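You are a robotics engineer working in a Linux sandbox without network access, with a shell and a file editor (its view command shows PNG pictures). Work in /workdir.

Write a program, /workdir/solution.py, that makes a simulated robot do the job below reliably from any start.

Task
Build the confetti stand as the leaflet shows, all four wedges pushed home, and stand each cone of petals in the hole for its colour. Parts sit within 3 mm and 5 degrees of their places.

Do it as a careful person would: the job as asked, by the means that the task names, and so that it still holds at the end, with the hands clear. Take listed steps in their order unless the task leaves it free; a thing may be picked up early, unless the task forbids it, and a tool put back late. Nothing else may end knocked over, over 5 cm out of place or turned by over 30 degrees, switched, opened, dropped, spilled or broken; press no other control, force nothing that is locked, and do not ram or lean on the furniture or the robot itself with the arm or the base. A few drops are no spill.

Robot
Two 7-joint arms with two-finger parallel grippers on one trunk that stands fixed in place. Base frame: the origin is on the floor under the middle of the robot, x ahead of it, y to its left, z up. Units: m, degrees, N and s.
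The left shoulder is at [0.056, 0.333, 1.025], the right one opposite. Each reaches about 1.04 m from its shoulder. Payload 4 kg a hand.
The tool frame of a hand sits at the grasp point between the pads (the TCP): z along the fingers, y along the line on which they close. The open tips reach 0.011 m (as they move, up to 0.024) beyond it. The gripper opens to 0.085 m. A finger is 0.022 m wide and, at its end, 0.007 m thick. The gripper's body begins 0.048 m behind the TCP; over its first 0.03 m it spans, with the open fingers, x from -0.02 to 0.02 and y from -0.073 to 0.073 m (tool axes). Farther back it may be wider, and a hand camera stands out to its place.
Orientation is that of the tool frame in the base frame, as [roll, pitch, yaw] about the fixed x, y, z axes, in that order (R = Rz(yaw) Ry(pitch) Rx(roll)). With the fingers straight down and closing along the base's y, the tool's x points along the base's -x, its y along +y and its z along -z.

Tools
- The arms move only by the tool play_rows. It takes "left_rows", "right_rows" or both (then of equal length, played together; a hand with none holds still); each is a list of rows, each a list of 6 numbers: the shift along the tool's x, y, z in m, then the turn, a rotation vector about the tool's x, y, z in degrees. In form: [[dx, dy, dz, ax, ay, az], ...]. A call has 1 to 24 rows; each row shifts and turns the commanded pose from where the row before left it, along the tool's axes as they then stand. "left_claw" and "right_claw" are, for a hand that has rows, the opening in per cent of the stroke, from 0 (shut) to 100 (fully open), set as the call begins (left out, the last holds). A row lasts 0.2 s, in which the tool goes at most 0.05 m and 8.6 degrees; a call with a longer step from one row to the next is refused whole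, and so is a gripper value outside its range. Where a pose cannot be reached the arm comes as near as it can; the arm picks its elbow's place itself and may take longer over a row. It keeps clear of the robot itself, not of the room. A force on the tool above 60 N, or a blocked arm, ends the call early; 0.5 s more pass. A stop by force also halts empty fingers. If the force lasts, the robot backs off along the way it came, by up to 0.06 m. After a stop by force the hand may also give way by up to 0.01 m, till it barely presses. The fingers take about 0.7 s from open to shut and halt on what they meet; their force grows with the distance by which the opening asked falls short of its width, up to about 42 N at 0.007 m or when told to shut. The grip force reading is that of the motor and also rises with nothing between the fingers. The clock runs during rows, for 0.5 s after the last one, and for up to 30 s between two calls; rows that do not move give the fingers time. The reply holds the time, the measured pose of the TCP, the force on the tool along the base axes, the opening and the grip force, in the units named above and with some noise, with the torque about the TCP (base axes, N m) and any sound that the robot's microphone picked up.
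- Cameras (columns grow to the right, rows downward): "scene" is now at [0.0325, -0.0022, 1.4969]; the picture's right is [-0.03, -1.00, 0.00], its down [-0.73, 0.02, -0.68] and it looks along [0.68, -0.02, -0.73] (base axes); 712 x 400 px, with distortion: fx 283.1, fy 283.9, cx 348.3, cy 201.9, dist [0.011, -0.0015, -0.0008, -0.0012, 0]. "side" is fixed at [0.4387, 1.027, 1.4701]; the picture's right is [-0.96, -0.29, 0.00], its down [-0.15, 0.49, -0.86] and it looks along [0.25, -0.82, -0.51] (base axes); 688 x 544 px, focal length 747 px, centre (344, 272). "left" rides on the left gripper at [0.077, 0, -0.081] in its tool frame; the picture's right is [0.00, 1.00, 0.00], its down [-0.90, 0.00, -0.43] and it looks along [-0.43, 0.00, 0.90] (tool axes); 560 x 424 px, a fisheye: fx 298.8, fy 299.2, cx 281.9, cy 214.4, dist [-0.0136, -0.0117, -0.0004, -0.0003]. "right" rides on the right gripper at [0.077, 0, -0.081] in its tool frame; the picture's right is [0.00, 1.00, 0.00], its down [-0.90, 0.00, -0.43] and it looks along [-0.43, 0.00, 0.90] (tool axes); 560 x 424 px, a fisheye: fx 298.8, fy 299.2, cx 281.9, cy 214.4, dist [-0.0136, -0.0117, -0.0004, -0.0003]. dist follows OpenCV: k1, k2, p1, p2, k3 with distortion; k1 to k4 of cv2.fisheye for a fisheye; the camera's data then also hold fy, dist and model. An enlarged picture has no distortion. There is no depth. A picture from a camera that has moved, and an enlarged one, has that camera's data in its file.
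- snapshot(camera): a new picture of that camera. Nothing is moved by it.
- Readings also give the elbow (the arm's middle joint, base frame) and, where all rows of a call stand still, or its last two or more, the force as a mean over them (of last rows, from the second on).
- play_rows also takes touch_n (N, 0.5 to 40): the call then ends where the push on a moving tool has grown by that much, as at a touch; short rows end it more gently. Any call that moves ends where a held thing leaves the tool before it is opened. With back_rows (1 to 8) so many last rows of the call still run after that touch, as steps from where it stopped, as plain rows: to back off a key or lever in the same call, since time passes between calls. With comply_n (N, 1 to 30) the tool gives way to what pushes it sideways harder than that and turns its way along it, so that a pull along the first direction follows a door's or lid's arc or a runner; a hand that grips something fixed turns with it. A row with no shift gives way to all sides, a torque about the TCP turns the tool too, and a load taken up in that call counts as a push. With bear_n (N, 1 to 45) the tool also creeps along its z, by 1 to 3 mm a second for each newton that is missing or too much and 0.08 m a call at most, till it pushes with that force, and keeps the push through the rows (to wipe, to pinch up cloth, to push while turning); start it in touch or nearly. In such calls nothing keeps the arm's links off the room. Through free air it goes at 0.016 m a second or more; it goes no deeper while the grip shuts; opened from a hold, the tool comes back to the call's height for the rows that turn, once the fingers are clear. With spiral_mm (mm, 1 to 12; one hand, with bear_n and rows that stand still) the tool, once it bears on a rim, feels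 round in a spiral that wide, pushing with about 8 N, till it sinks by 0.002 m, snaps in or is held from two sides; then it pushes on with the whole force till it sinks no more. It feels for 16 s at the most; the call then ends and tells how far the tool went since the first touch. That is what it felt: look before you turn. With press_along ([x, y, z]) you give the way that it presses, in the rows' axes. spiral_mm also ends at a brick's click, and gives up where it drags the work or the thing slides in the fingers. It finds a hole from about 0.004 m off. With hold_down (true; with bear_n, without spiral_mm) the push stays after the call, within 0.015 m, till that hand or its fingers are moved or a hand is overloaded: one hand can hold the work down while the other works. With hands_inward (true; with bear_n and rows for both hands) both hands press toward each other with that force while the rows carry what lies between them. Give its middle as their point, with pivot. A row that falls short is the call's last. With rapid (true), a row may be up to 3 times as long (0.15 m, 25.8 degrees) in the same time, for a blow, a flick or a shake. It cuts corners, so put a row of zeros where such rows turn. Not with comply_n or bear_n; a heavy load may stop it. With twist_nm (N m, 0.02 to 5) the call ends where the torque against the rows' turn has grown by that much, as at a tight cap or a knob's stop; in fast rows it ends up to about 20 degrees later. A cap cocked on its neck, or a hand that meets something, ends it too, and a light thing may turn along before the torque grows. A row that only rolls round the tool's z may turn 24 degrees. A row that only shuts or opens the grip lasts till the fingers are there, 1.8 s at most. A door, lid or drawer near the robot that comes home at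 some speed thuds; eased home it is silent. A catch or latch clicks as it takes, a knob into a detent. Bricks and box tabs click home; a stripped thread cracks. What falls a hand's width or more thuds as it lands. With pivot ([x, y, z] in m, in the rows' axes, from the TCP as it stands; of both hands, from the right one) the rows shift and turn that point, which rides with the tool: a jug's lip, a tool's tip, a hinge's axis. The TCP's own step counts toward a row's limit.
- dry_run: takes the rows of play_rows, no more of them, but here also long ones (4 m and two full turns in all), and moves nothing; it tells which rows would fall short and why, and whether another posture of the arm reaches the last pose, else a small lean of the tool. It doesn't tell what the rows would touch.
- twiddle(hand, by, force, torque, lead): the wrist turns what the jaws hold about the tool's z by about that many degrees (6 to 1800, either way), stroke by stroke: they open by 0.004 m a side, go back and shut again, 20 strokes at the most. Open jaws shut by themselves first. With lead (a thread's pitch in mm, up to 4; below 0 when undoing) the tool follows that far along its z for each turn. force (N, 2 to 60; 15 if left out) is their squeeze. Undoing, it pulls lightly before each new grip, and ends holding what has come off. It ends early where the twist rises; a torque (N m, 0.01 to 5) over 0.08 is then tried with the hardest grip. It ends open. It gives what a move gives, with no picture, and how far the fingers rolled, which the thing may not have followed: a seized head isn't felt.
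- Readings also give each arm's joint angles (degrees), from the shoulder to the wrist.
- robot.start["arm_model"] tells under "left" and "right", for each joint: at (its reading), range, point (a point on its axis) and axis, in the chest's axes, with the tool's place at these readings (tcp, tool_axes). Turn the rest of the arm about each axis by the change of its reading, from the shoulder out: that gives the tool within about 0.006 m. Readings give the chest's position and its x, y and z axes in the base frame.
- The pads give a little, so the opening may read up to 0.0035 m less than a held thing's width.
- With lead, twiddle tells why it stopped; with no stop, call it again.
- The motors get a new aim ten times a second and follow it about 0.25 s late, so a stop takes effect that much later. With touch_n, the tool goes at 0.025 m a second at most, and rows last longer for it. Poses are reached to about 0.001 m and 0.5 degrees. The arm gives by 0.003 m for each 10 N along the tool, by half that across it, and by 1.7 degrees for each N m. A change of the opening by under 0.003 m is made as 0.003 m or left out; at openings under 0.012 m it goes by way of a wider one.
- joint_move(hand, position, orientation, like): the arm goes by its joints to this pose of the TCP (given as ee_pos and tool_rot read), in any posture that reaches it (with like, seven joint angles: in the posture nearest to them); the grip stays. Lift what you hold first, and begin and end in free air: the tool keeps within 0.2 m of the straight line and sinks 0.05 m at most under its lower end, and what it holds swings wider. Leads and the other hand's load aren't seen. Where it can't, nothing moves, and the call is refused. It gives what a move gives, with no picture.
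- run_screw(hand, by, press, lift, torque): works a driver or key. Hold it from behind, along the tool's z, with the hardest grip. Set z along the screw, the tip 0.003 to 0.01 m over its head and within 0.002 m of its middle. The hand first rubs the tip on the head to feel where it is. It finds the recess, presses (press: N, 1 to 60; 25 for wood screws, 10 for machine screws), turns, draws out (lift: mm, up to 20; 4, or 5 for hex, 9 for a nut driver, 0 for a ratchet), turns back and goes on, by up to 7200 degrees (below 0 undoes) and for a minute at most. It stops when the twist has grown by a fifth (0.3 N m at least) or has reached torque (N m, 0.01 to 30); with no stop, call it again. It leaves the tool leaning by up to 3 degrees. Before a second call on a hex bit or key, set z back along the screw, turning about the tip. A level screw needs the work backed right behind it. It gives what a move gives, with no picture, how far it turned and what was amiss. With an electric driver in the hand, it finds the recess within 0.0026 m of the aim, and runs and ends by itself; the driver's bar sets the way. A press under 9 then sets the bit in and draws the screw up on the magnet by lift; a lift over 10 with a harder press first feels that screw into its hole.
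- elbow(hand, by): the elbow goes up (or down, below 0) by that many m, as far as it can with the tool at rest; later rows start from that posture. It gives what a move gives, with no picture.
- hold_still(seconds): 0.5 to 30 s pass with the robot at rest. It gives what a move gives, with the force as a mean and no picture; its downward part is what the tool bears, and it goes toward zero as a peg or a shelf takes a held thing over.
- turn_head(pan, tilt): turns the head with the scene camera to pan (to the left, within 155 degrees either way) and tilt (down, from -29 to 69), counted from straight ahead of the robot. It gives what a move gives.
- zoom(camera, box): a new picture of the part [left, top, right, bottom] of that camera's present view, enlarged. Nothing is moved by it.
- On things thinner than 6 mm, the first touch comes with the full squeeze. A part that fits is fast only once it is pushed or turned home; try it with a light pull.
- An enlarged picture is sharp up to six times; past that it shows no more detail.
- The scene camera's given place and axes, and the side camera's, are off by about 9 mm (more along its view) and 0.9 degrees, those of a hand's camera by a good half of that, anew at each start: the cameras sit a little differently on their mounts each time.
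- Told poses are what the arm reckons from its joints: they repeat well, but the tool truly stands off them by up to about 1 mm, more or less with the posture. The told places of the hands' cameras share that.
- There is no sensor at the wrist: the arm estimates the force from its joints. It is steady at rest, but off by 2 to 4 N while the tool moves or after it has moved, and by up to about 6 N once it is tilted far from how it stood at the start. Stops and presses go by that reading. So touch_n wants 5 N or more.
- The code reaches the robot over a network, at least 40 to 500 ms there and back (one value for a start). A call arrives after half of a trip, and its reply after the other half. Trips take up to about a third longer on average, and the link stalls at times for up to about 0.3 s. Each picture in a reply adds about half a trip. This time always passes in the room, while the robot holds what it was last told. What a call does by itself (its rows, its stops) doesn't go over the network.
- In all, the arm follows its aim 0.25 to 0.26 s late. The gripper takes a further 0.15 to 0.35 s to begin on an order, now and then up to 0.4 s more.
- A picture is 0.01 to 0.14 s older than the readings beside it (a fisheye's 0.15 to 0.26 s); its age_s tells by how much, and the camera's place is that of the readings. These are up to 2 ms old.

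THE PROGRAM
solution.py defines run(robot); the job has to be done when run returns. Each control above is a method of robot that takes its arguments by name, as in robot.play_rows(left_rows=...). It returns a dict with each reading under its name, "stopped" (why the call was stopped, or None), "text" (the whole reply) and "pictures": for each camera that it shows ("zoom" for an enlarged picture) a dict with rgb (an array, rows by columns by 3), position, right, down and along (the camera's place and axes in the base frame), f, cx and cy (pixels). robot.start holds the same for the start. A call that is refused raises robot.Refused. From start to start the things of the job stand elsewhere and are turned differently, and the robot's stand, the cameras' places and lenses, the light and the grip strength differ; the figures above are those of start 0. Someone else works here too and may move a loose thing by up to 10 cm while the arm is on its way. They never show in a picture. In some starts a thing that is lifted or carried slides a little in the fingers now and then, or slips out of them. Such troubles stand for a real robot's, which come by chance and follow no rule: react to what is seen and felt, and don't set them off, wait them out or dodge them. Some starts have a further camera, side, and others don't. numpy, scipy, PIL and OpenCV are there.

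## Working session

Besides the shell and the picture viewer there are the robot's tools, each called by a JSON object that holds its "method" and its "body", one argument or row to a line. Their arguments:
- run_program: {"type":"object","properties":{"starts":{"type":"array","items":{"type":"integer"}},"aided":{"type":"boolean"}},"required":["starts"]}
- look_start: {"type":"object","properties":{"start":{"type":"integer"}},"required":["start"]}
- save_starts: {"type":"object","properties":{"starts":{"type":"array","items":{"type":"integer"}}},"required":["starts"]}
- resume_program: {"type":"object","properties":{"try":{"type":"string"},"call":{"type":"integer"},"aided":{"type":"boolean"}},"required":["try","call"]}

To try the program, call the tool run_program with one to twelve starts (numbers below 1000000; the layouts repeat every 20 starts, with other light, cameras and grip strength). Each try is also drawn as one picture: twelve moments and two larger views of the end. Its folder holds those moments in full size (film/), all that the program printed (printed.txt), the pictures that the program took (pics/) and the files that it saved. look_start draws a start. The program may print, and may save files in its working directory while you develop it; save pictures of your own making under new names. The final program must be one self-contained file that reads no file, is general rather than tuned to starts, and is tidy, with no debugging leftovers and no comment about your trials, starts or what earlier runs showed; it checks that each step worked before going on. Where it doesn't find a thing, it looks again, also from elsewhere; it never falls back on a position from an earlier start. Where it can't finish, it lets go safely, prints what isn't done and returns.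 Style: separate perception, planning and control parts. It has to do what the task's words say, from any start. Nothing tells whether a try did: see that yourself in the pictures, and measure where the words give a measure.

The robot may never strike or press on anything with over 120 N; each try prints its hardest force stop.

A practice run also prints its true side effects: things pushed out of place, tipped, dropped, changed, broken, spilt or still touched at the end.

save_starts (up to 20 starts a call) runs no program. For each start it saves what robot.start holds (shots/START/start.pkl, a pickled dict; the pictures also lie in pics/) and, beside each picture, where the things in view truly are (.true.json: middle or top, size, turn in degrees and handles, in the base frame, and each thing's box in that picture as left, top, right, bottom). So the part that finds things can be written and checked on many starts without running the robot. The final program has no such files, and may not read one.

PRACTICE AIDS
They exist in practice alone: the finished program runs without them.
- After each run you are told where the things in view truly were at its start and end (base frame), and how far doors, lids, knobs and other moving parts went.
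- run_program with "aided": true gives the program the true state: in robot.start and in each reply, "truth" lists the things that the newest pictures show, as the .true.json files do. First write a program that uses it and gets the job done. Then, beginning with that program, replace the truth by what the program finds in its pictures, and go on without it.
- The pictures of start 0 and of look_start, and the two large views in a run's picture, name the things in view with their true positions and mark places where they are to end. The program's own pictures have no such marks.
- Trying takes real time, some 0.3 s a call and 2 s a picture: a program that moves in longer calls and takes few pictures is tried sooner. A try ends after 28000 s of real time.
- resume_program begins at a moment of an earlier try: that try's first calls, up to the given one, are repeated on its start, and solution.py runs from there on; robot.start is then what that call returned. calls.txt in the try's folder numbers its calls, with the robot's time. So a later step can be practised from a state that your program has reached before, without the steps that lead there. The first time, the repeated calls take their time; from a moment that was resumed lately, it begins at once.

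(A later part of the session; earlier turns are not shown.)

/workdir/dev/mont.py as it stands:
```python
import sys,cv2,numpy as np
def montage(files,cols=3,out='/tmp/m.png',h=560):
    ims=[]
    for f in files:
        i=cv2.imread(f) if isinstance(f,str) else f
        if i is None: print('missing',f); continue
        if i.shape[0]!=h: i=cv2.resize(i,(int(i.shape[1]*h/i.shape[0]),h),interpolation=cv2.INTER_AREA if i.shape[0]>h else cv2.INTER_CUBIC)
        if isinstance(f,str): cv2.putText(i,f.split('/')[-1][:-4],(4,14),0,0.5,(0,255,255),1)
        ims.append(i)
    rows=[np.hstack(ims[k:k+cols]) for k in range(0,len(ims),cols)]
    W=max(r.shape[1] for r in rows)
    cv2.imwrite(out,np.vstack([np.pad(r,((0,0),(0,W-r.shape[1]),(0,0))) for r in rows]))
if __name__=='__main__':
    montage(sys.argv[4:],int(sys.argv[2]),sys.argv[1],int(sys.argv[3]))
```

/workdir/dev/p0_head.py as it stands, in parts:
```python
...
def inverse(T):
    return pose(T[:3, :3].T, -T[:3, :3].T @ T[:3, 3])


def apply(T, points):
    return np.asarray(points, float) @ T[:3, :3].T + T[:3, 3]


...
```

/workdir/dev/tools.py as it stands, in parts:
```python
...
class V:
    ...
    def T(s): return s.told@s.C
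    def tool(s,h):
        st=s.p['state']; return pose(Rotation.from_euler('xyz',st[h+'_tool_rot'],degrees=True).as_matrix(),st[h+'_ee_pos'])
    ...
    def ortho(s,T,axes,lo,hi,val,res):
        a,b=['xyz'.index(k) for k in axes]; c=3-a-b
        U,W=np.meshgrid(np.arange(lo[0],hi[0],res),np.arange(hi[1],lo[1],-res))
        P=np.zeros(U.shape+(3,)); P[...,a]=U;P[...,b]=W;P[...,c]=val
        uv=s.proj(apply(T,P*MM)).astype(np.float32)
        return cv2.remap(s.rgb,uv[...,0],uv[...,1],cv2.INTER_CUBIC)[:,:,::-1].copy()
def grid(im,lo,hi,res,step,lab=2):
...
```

```bash
cd /workdir; cat runs/005*/printed.txt | cut -c1-220
```

```text
t=1.0 left [0.3657, 0.6901, 1.08] [180.0, 0.0, -180.0] q [-53.3, 22.4, -5.4, 72.2, 2.1, 85.5, -131.9] F [2.5, -1.3, -1.5] gap 0.0852 0.1 None []
t=3.6 left [0.3656, 0.6906, 1.08] [-179.8, -0.1, 48.0] q [-82.3, 33.3, -61.3, 71.0, 29.0, 91.3, -21.7] F [1.0, -2.6, 0.2] gap 0.0852 0.0 None []
t=4.4 right [0.427, -0.1711, 1.0806] [180.0, 0.1, 179.9] q [-10.2, 17.2, -45.6, 85.1, 12.3, 82.7, 144.3] F [0.2, -1.0, 0.1] gap 0.0852 0.0 None []
t=7.0 right [0.4269, -0.1712, 1.0803] [-179.9, -0.1, 35.4] q [70.6, 18.6, 65.9, 87.9, -17.2, 84.4, 31.3] F [0.6, -2.2, 0.1] gap 0.0852 0.0 None []
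t=11.3 GO dt=4.3 dq=79 left [0.5498, 0.3497, 1.1004] [-179.8, -19.9, 0.0] q [-3.4, 10.2, -0.5, 88.5, -0.8, 61.4, 3.1] want [-3. 10.  0. 89. -1. 61.  4.] e 0.0000 None
t=15.2 GO dt=3.9 dq=64 right [0.5803, -0.1503, 0.9998] [-180.0, -19.7, -0.2] q [24.5, 22.8, 1.9, 89.9, 9.1, 49.4, -28.0] want [ 24.  23.   1.  90.  10.  49. -28.] e 0.0000 None
t=23.7 GO dt=8.5 dq=117 left [0.5632, 0.04, 1.0978] [13.2, -89.5, 76.7] q [-36.3, 65.3, -67.0, 92.2, -47.1, 48.6, 120.0] want [-39.  87. -97.  92.   5.  36.  80.] e 0.0000 None
t=26.8 right [0.5801, -0.15, 1.0] [-180.0, -19.7, -0.1] q [24.6, 22.8, 1.9, 90.0, 9.1, 49.4, -28.0] F [1.3, -1.3, 0.2] gap 0.0852 0.0 None []
t=29.4 right [0.58, -0.15, 1.0] [-180.0, -20.2, -0.1] q [24.9, 22.5, 2.0, 90.5, 9.5, 48.7, -28.3] F [0.1, -1.6, 1.5] gap 0.0564 0.0 None []
t=32.0 right [0.58, -0.15, 1.0] [-180.0, -20.2, -0.1] q [24.9, 22.5, 2.0, 90.5, 9.5, 48.7, -28.3] F [0.1, -1.6, 1.6] gap 0.0304 0.1 None []
t=34.4 right [0.58, -0.15, 1.0] [-180.0, -20.2, -0.1] q [24.9, 22.5, 2.0, 90.5, 9.5, 48.7, -28.3] F [0.0, -1.6, 1.5] gap 0.016 0.1 None []
t=36.9 right [0.58, -0.15, 1.0] [-180.0, -20.2, -0.1] q [24.9, 22.5, 2.0, 90.5, 9.5, 48.7, -28.3] F [0.1, -1.6, 1.5] gap 0.0084 0.0 None []
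t=39.3 right [0.58, -0.15, 1.0] [-180.0, -20.2, -0.1] q [24.9, 22.5, 2.0, 90.5, 9.5, 48.7, -28.3] F [0.2, -1.5, 1.5] gap 0.0 33.9 None []
t=43.7 right [0.5796, -0.1501, 1.0002] [-160.0, 0.0, -89.8] q [39.2, 23.2, 23.0, 91.0, -3.2, 48.5, -107.5] F [0.0, -1.6, -0.8] gap 0.0 34.0 None []
t=46.5 right [0.5795, -0.15, 1.0001] [-160.0, 0.0, -89.8] q [39.2, 23.2, 23.0, 91.0, -3.2, 48.5, -107.5] F [0.3, -1.1, -1.1] gap 0.0 34.2 None []
t=49.0 right [0.5795, -0.15, 1.0002] [-160.0, 0.0, -89.8] q [39.2, 23.2, 23.0, 91.0, -3.2, 48.5, -107.5] F [0.3, -1.1, -1.0] gap 0.01 0.0 None []
t=51.4 right [0.5795, -0.15, 1.0001] [-160.0, 0.0, -89.8] q [39.2, 23.2, 23.0, 91.0, -3.2, 48.5, -107.5] F [0.4, -1.2, -1.1] gap 0.03 0.0 None []
t=53.8 right [0.5795, -0.15, 1.0001] [-160.0, 0.0, -89.8] q [39.2, 23.2, 23.0, 91.0, -3.2, 48.5, -107.5] F [0.4, -1.2, -1.1] gap 0.056 0.1 None []
t=56.2 right [0.5795, -0.15, 1.0002] [-160.0, 0.0, -89.8] q [39.2, 23.2, 23.0, 91.0, -3.2, 48.5, -107.5] F [0.3, -1.1, -1.0] gap 0.0848 0.1 None []
t=60.4 right [0.5798, -0.1503, 1.0004] [179.8, -20.2, 0.1] q [24.8, 22.5, 2.0, 90.5, 9.5, 48.8, -28.1] F [0.0, 0.1, 0.4] gap 0.0848 0.0 None []
t=67.0 GO dt=6.6 dq=117 left [0.5496, 0.3503, 1.0999] [-179.8, -20.1, 0.0] q [-4.3, 10.1, -1.5, 88.8, -0.6, 61.0, 3.0] want [-3. 10.  0. 89. -1. 61.  4.] e 0.0000 None
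t=68.4 right [0.5799, -0.15, 1.0003] [179.9, -20.2, 0.0] q [24.8, 22.5, 2.0, 90.5, 9.4, 48.8, -28.3] F [-0.2, -0.3, -0.7] gap 0.0348 0.0 None []
t=72.4 GO dt=4.0 dq=62 right [0.6834, -0.2465, 0.9237] [-179.8, -49.9, -4.1] q [29.0, 32.6, 20.7, 114.3, -18.3, -13.6, -0.6] want [ 29.  33.  21. 114. -18. -14.  -1.] e 0.0000 None
t=76.5 right [0.7448, -0.2507, 0.8731] [-179.8, -49.9, -4.1] q [22.3, 43.1, 15.7, 104.3, -15.7, -14.8, -2.5] F [-0.1, 2.1, 0.3] gap 0.0348 0.1 None []
t=79.6 right [0.7447, -0.2502, 0.873] [179.7, -50.0, -3.8] q [22.9, 43.2, 16.3, 104.3, -16.0, -14.8, -2.4] F [-1.0, 2.6, -0.7] gap 0.0092 42.1 None []
t=81.5 right [0.7437, -0.2508, 0.9033] [179.5, -49.9, -3.6] q [24.5, 39.9, 18.7, 103.6, -16.6, -10.4, -1.4] F [-0.2, 0.4, -0.7] gap 0.0092 41.7 None []
t=82.9 right [0.7435, -0.2504, 0.9637] [179.5, -49.9, -3.5] q [28.4, 34.1, 24.4, 101.0, -17.2, -1.2, -0.3] F [-1.1, 2.3, 1.0] gap 0.0092 41.9 None []
t=86.2 right [0.6842, -0.1513, 0.9954] [-179.7, -50.2, 0.0] q [52.6, 30.5, 40.7, 105.7, -20.6, 2.7, -4.3] F [-0.2, -0.2, -0.7] gap 0.0092 41.6 None []
Traceback (most recent call last):
  File "solution.py", line 148, in run
    go(x,'left',x.aim((H@[0,0,0.07,1])[:3],d,yaw,down)); still(x,1.5)
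    ~~^^^^^^^^^^^^^^^^^^^^^^^^^^^^^^^^^^^^^^^^^^^^^^^^^
  File "solution.py", line 110, in go
    r=x.upd(x.r.joint_move(hand=h,position=[float(a) for a in T[:3,3]],orientation=[float(a) for a in Rot.from_matrix(T[:3,:3]).as_euler('xyz',degrees=True)],like=[float(a) for a in np.degrees(q)]))
            ~~~~~~~~~~~~~~^^^^^^^^^^^^^^^^^^^^^^^^^^^^^^^^^^^^^^^^^^^^^^^^^^^^^^^^^^^^^^^^^^^^^^^^^^^^^^^^^^^^^^^^^^^^^^^^^^^^^^^^^^^^^^^^^^^^^^^^^^^^^^^^^^^^^^^^^^^^^^^^^^^^^^^^^^^^^^^^^^^^^^^^^^^
Refused: it found no way there; nothing moved
```

```bash
cd /workdir/runs/005_start0; python3 ../../dev/mont.py /tmp/a.png 4 480 x_grip_side.png x_grip_side0.png x_grip_face{0,9,30,56,85}.png x_fing{85,30,9,0}.png x_side_at.png; python3 ../../dev/mont.py /tmp/b.png 3 560 x_side_{pre,at,held}.png; cat calls.txt | tail -20
```

```text
41 54.8 s hold_still
42 54.9 s zoom
43 56.2 s play_rows
44 57.3 s hold_still
45 57.3 s zoom
46 60.4 s play_rows
47 67.0 s joint_move
48 68.4 s play_rows
49 72.4 s joint_move
50 74.1 s hold_still
51 74.2 s zoom
52 76.5 s play_rows
53 78.0 s hold_still
54 78.1 s zoom
55 79.6 s play_rows
56 81.5 s play_rows
57 82.9 s play_rows
58 84.5 s hold_still
59 84.6 s zoom
60 86.2 s play_rows
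```

View /tmp/a.png

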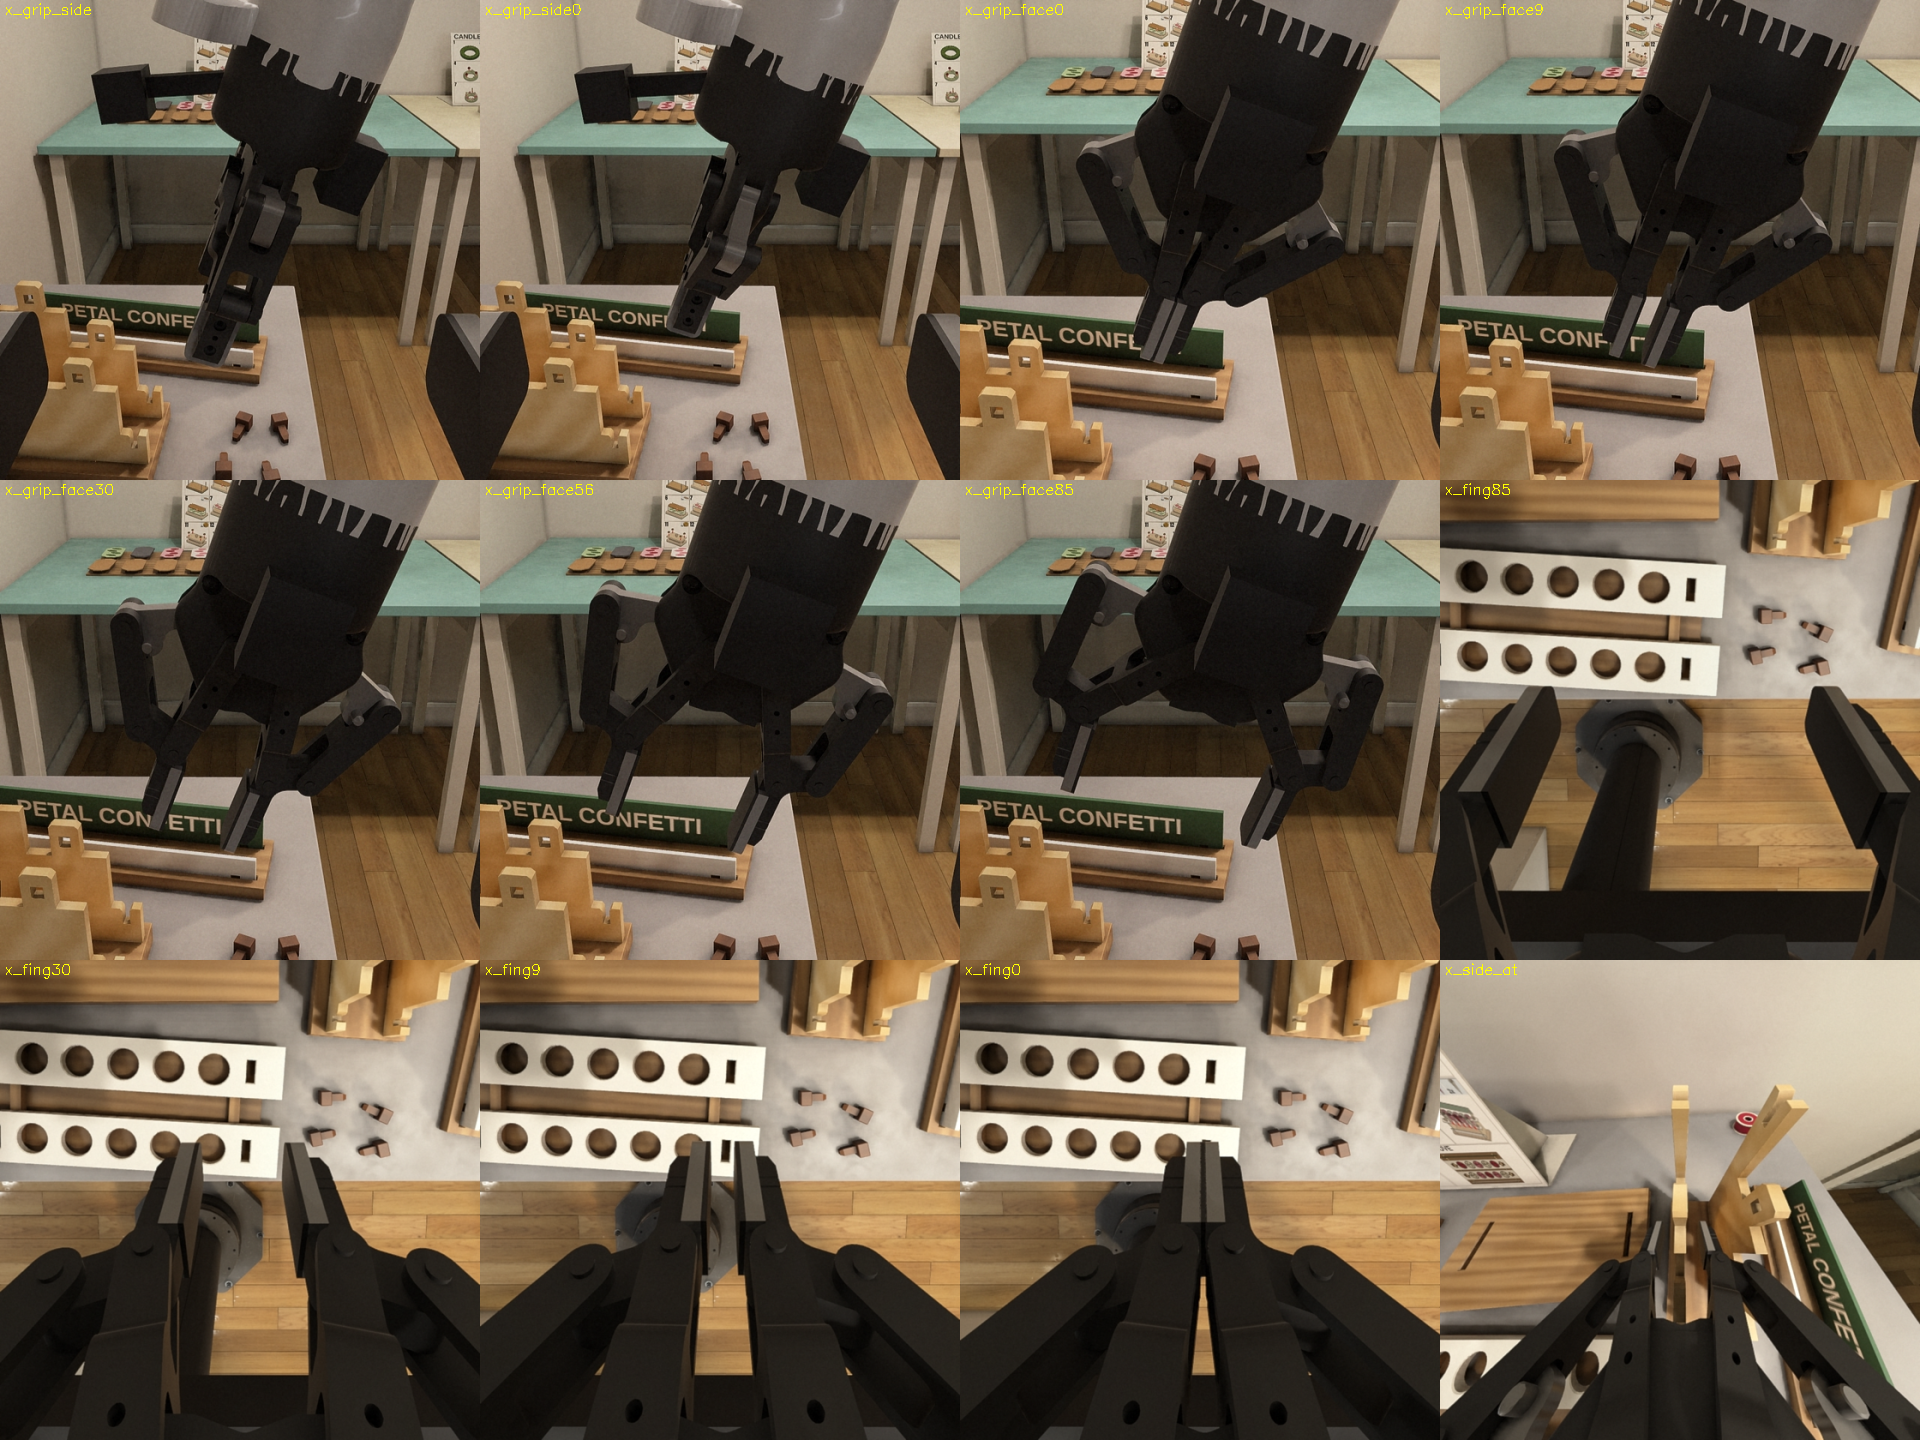

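View /tmp/b.png

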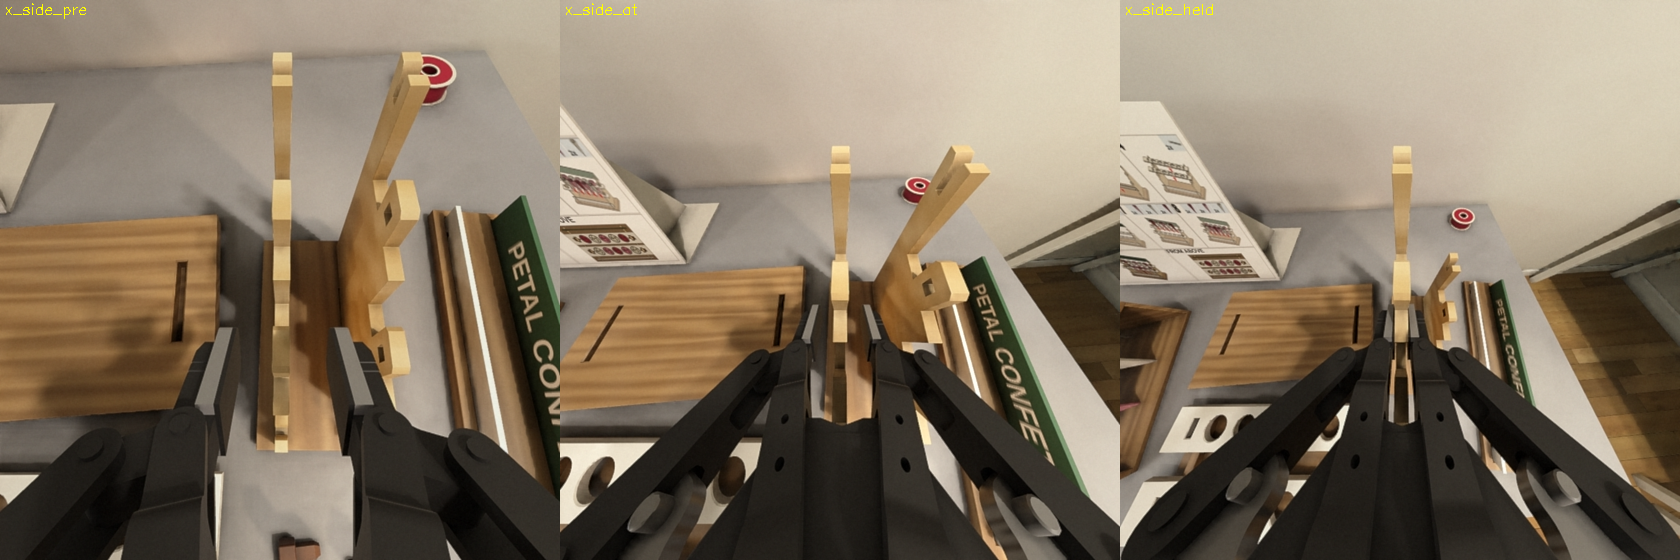

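```bash
cd /workdir/dev; cat > m4.py <<'EOF'
from tools import *
D='/workdir/runs/005_start0/x_'
cal=pickle.load(open('cal004.pkl','rb'))
def gam(i): return (255*(i/255.)**0.5).astype(np.uint8)
ims=[]
v=V(D+'grip_side0.pkl',cal['l']); lo,hi=(-100,-190),(120,40)
ims.append(grid(gam(v.ortho(v.tool('right'),'xz',lo,hi,0,0.36)),lo,hi,0.36,10))
for g in (0,9,30,56,85):
    v=V(D+f'grip_face{g}.pkl',cal['l']); lo,hi=(-110,-190),(110,40)
    print(apply(inverse(v.tool('right')),v.T[:3,3]))
    ims.append(grid(gam(v.ortho(v.tool('right'),'yz',lo,hi,-13,0.36)),lo,hi,0.36,10))
montage(ims,3,'/tmp/a.png',ims[0].shape[0])
ims=[]
for g in (0,9,16,30,56,85):
    v=V(D+f'fing{g}.pkl',cal['r']); lo,hi=(g/2-15,-25),(g/2+25,30)
    print(v.p['state']['right_finger_gap'],apply(inverse(v.tool('right')),v.T[:3,3]))
    ims.append(grid(gam(v.ortho(v.tool('right'),'yz',lo,hi,11,0.08)),lo,hi,0.08,1,5))
montage(ims,3,'/tmp/b.png',ims[0].shape[0])
EOF
python3 m4.py
```

```text
[-0.276 -0.043 -0.164]
[-0.276 -0.043 -0.164]
[-0.276 -0.043 -0.164]
[-0.276 -0.043 -0.164]
[-0.276 -0.043 -0.164]
0.0 [ 0.078 -0.    -0.07 ]
0.0084 [ 0.078 -0.    -0.07 ]
0.016 [ 0.078 -0.    -0.07 ]
0.0304 [ 0.078 -0.    -0.07 ]
0.0564 [ 0.078 -0.    -0.07 ]
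0.0852 [ 0.078  0.    -0.07 ]
```

View /tmp/a.png

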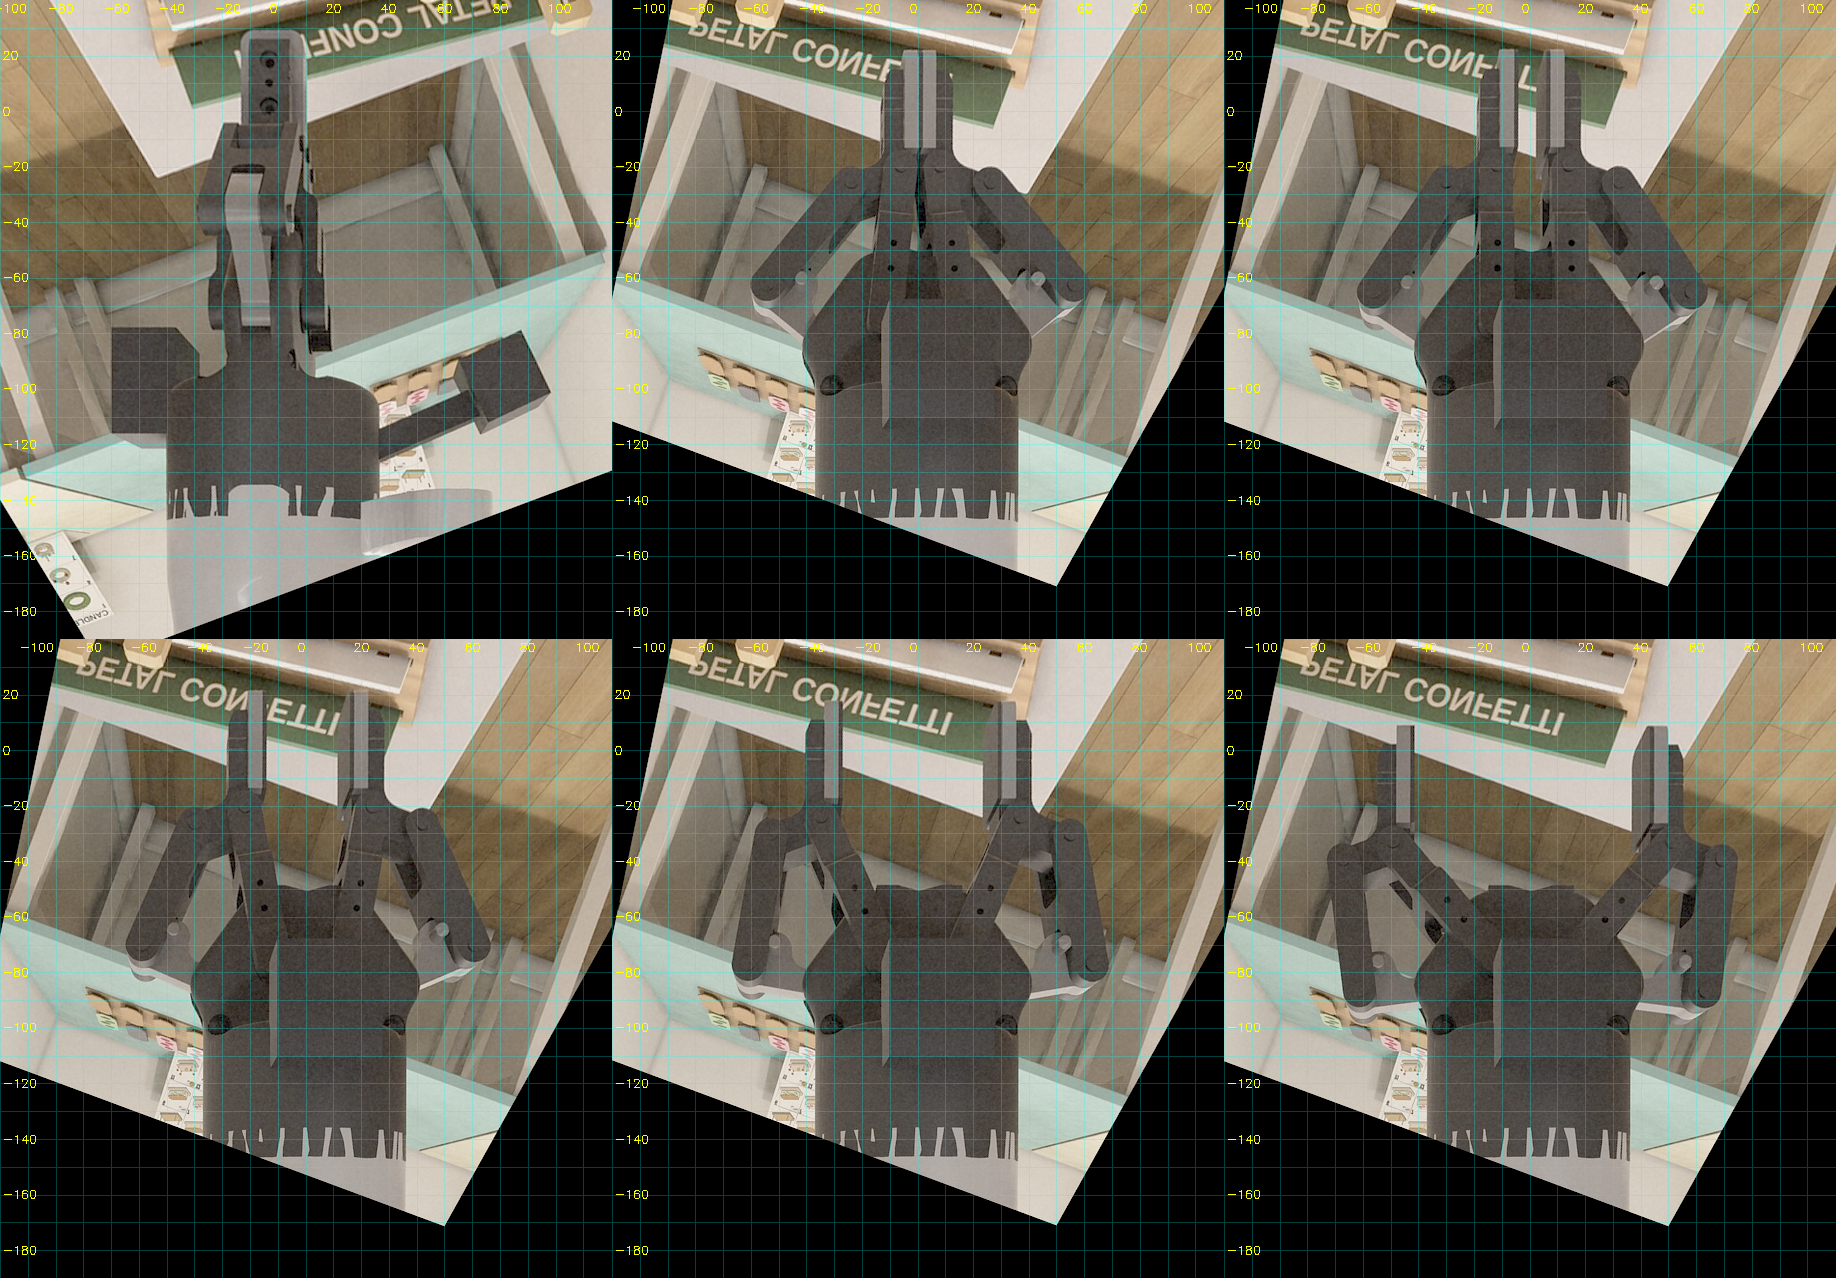

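View /tmp/b.png

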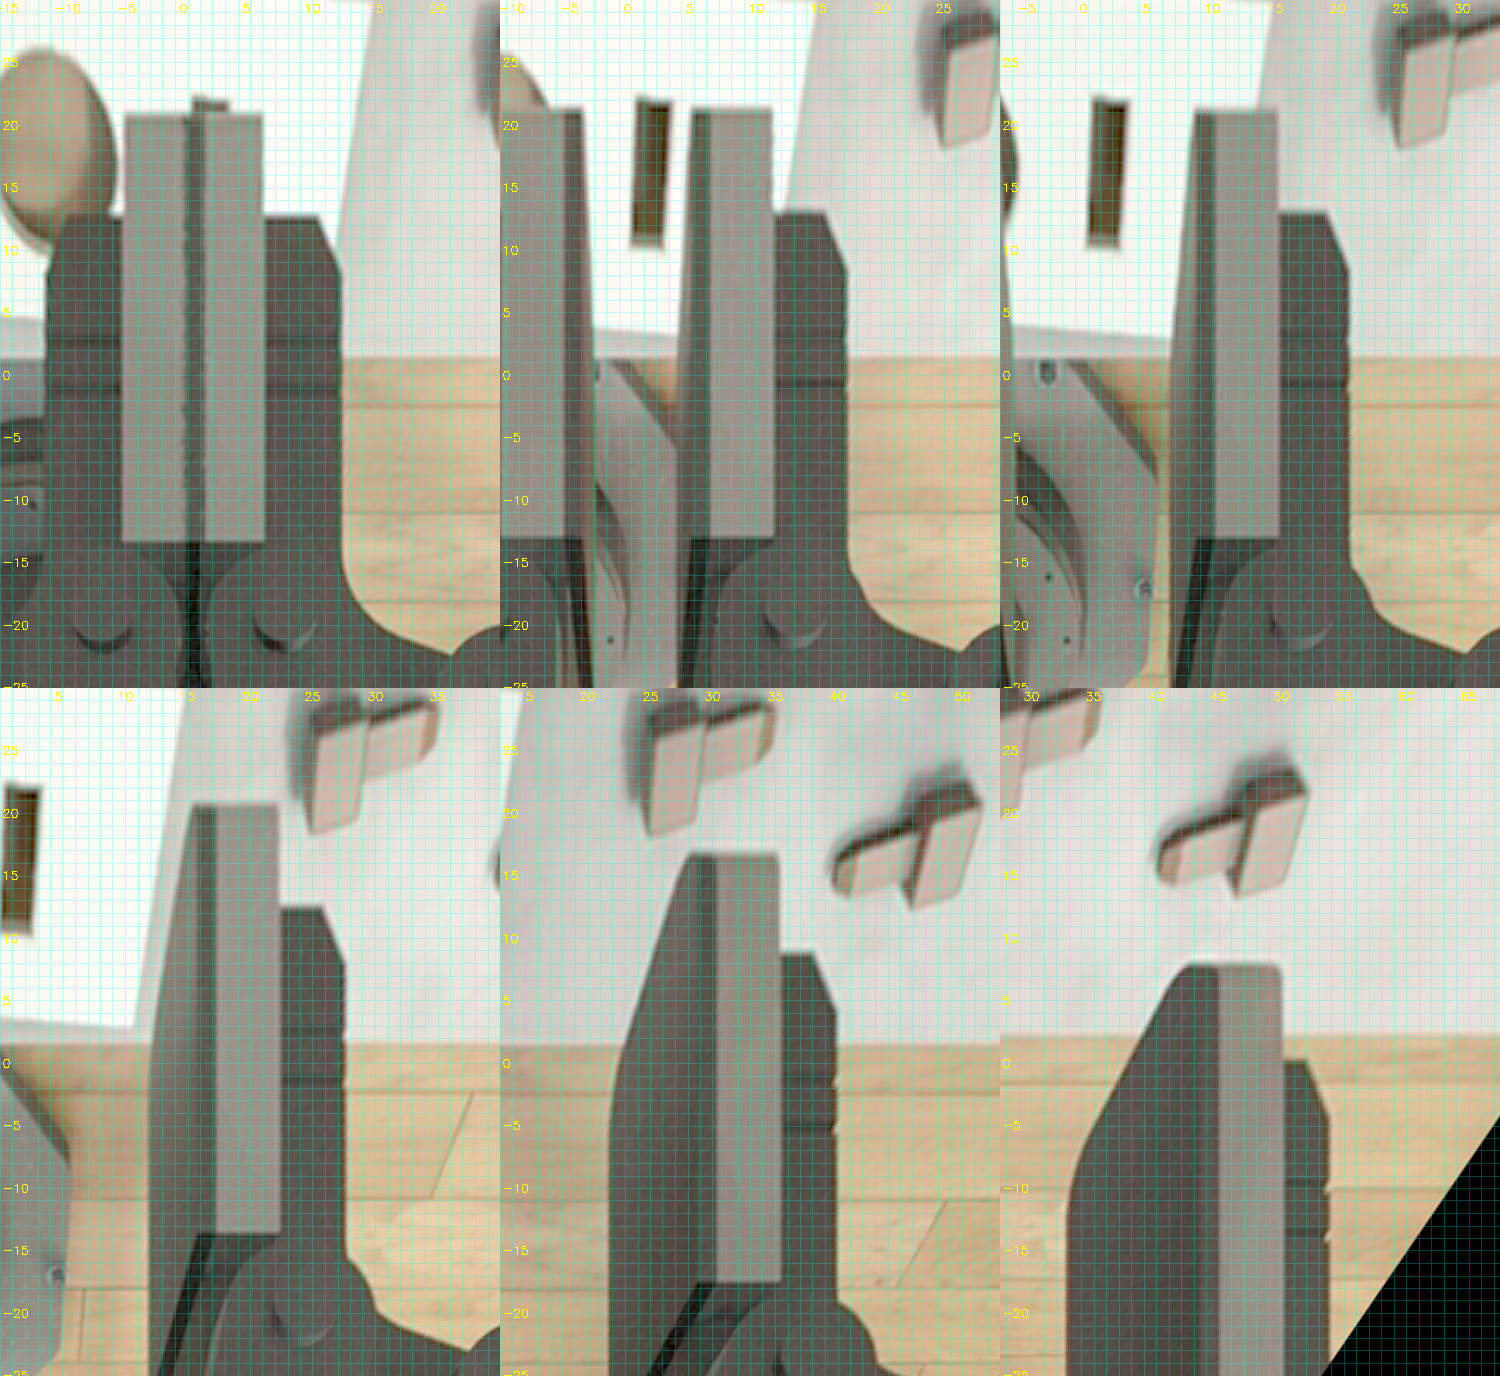

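```bash
cd /workdir; ls; ls dev runs; cat dev/p0_head.py dev/p1_solids.py
```

```text
dev
pics
runs
shots
solution.py
start0
dev:
cal004.pkl
e1.py
e2.py
explib.py
ik1.py
kin.py
m1.py
m2.py
m3.py
m4.py
mk.sh
mont.py
p0_head.py
p1_solids.py
reach.py
tools.py

runs:
002_start0
003_start1
004_start0
005_start0
"""Builds the confetti stand from its leaflet and fills it with the cones of petals.

The file has five parts: geometry, models of the things, perception, planning and control,
followed by the steps of the job. Lengths are in metres unless a name or a comment says mm.
"""
import itertools

import cv2
import numpy as np
from scipy.optimize import least_squares
from scipy.spatial import ConvexHull
from scipy.spatial.transform import Rotation

MM = 0.001


# ======================================================================================
# Geometry
# ======================================================================================

def pose(rotation=None, position=(0, 0, 0)):
    T = np.eye(4)
    if rotation is not None:
        T[:3, :3] = rotation
    T[:3, 3] = position
    return T


def shift(x=0.0, y=0.0, z=0.0):
    return pose(None, (x, y, z))


def rot(vector):
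    return cv2.Rodrigues(np.asarray(vector, float))[0]


def rotvec(rotation):
    return Rotation.from_matrix(rotation).as_rotvec()


def rot_x(degrees):
    return rot([np.radians(degrees), 0, 0])


def rot_y(degrees):
    return rot([0, np.radians(degrees), 0])


def rot_z(degrees):
    return rot([0, 0, np.radians(degrees)])


def inverse(T):
    return pose(T[:3, :3].T, -T[:3, :3].T @ T[:3, 3])


def apply(T, points):
    return np.asarray(points, float) @ T[:3, :3].T + T[:3, 3]


def nudge(six):
    """The pose made of a shift and a rotation vector."""
    return pose(rot(six[3:]), six[:3])


def flat(x, y, z, yaw):
    return pose(rot_z(yaw), (x, y, z))


def yaw_of(T):
    return np.degrees(np.arctan2(T[1, 0], T[0, 0]))


def wrap(degrees):
    return (degrees + 180) % 360 - 180


def unit(v):
    return v / np.maximum(np.linalg.norm(v, axis=-1, keepdims=True), 1e-12)


def apart(A, B):
    """Distance and angle (degrees) between two poses."""
    return np.linalg.norm(A[:3, 3] - B[:3, 3]), np.degrees(np.linalg.norm(rotvec(A[:3, :3].T @ B[:3, :3])))


def blend(A, B, share):
    turn = rotvec(A[:3, :3].T @ B[:3, :3])
    return pose(A[:3, :3] @ rot(turn * share), A[:3, 3] + (B[:3, 3] - A[:3, 3]) * share)


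def pointing(yaw, lean, roll=0.0):
    """Tool orientation: fingers down, leaning toward the heading yaw, camera on the upper side."""
    return rot_z(yaw) @ rot_y(-lean) @ np.diag([1.0, -1.0, -1.0]) @ rot_z(roll)


# ======================================================================================
# Models of the things
# ======================================================================================

class Plate:
    """A flat outline with holes (mm), drawn out between two levels along the third of the named axes."""

    def __init__(self, outline, levels, axes="xyz", holes=()):
        self.loops = [self._wound(outline, 1)] + [self._wound(hole, -1) for hole in holes]
        self.levels = np.array(levels) * MM
        self.frame = np.eye(3)[["xyz".index(axis) for axis in axes]]
        self.starts = np.vstack(self.loops)
        self.runs = np.vstack([np.roll(loop, -1, 0) - loop for loop in self.loops])
        self.corners = np.vstack([np.c_[self.loops[0], np.full(len(self.loops[0]), level)]
                                  for level in self.levels]) @ self.frame

    @staticmethod
    def _wound(points, sense):
        loop = np.array(points, float) * MM
        area = np.sum(loop[:, 0] * np.roll(loop[:, 1], -1) - loop[:, 1] * np.roll(loop[:, 0], -1))
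        return loop if area * sense > 0 else loop[::-1]

    def edges(self):
        """Yields each edge as its two ends and the normals of its two faces."""
        for loop in self.loops:
            ahead = np.roll(loop, -1, 0)
            runs = unit(ahead - loop)
            walls = np.c_[runs[:, 1], -runs[:, 0], np.zeros(len(loop))]
            for i in range(len(loop)):
                for level, cap in zip(self.levels, (-1.0, 1.0)):
                    yield np.array([[*loop[i], level], [*ahead[i], level], walls[i], [0, 0, cap]]) @ self.frame
                if walls[i] @ walls[i - 1] < 0.9:
                    yield np.array([[*loop[i], self.levels[0]], [*loop[i], self.levels[1]],
                                    walls[i], walls[i - 1]]) @ self.frame

    def hides(self, points, eye):
        """Whether the plate lies between each point and the eye."""
        points, eye = points @ self.frame.T, self.frame @ eye
        rays = eye - points
        depth = np.where(np.abs(rays[:, 2:]) < 1e-9, 1e-9, rays[:, 2:])
        cuts = np.clip(np.sort((self.levels - points[:, 2:]) / depth, axis=1), 0, 1)
        near = points[:, :2] + cuts[:, :1] * rays[:, :2]
        far = points[:, :2] + cuts[:, 1:] * rays[:, :2]
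        close = (cuts[:, 1] > cuts[:, 0]) & np.all(np.maximum(near, far) >= self.starts.min(0), 1) \
            & np.all(np.minimum(near, far) <= self.starts.max(0), 1)
        offset = self.starts - near[close, None]
        run = (far - near)[close, None] + 1e-9
        det = run[..., 0] * self.runs[:, 1] - run[..., 1] * self.runs[:, 0] + 1e-30
        on_ray = (offset[..., 0] * self.runs[:, 1] - offset[..., 1] * self.runs[:, 0]) / det
        on_edge = (offset[..., 0] * run[..., 1] - offset[..., 1] * run[..., 0]) / det
        crossed = (on_edge >= 0) & (on_edge < 1) & (on_ray > 0)
        hidden = np.zeros(len(points), bool)
        hidden[close] = (crossed & (on_ray < 1)).any(1) | (crossed.sum(1) % 2 == 1)
        return hidden


class Hull:
    """The convex body around some points (mm)."""

    def __init__(self, points):
        self.corners = np.array(points, float) * MM
        self.hull = ConvexHull(self.corners)
        self.planes = np.unique(self.hull.equations.round(9), axis=0)

    def edges(self):
        normals = self.hull.equations[:, :3]
        for i, neighbours in enumerate(self.hull.neighbors):
            for k, j in enumerate(neighbours):
                if j > i and normals[i] @ normals[j] < 0.97:
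                    yield np.vstack([self.corners[np.delete(self.hull.simplices[i], k)], normals[i], normals[j]])

    def hides(self, points, eye):
        outside = points @ self.planes[:, :3].T + self.planes[:, 3]
        rate = (eye - points) @ self.planes[:, :3].T + 1e-15
        cut = -outside / rate
        enters = np.where(rate < 0, cut, 0).max(1)
        leaves = np.where(rate > 0, cut, 1).min(1)
        return np.maximum(enters, 0) < np.minimum(leaves, 1)


class Shape:
    """A rigid thing made of solids, with points spread along its edges."""

    def __init__(self, solids, spacing=2.0, keep=None):
        self.solids = solids
        self.corners = np.vstack([solid.corners for solid in solids])
        self.middle = (self.corners.min(0) + self.corners.max(0)) / 2
        samples = []
        for start, end, face_a, face_b in itertools.chain(*(solid.edges() for solid in solids)):
            count = max(1, int(np.linalg.norm(end - start) / (spacing * MM)))
            samples += [[start + (end - start) * (i + 0.5) / count, unit(end - start), face_a, face_b]
                        for i in range(count)]
        samples = np.array(samples)
        if keep is not None:
            samples = samples[keep(samples[:, 0] / MM)]
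        self.points, self.tangents, self.face_a, self.face_b = samples.transpose(1, 0, 2)

    def hides(self, T, points, eye):
        """Whether the thing, standing at T, lies between each point and the eye."""
        local = inverse(T)
        points, eye = apply(local, points), apply(local, eye)
        return np.any([solid.hides(points, eye) for solid in self.solids], axis=0)


def box(x, y, z):
    return Hull(list(itertools.product(x, y, z)))


def rectangle(u, v, half_u, half_v):
    return [(u - half_u, v - half_v), (u + half_u, v - half_v), (u + half_u, v + half_v), (u - half_u, v + half_v)]


def circle(u, v, radius, count=32):
    angles = np.arange(count) * 2 * np.pi / count
    return list(zip(u + radius * np.cos(angles), v + radius * np.sin(angles)))
```

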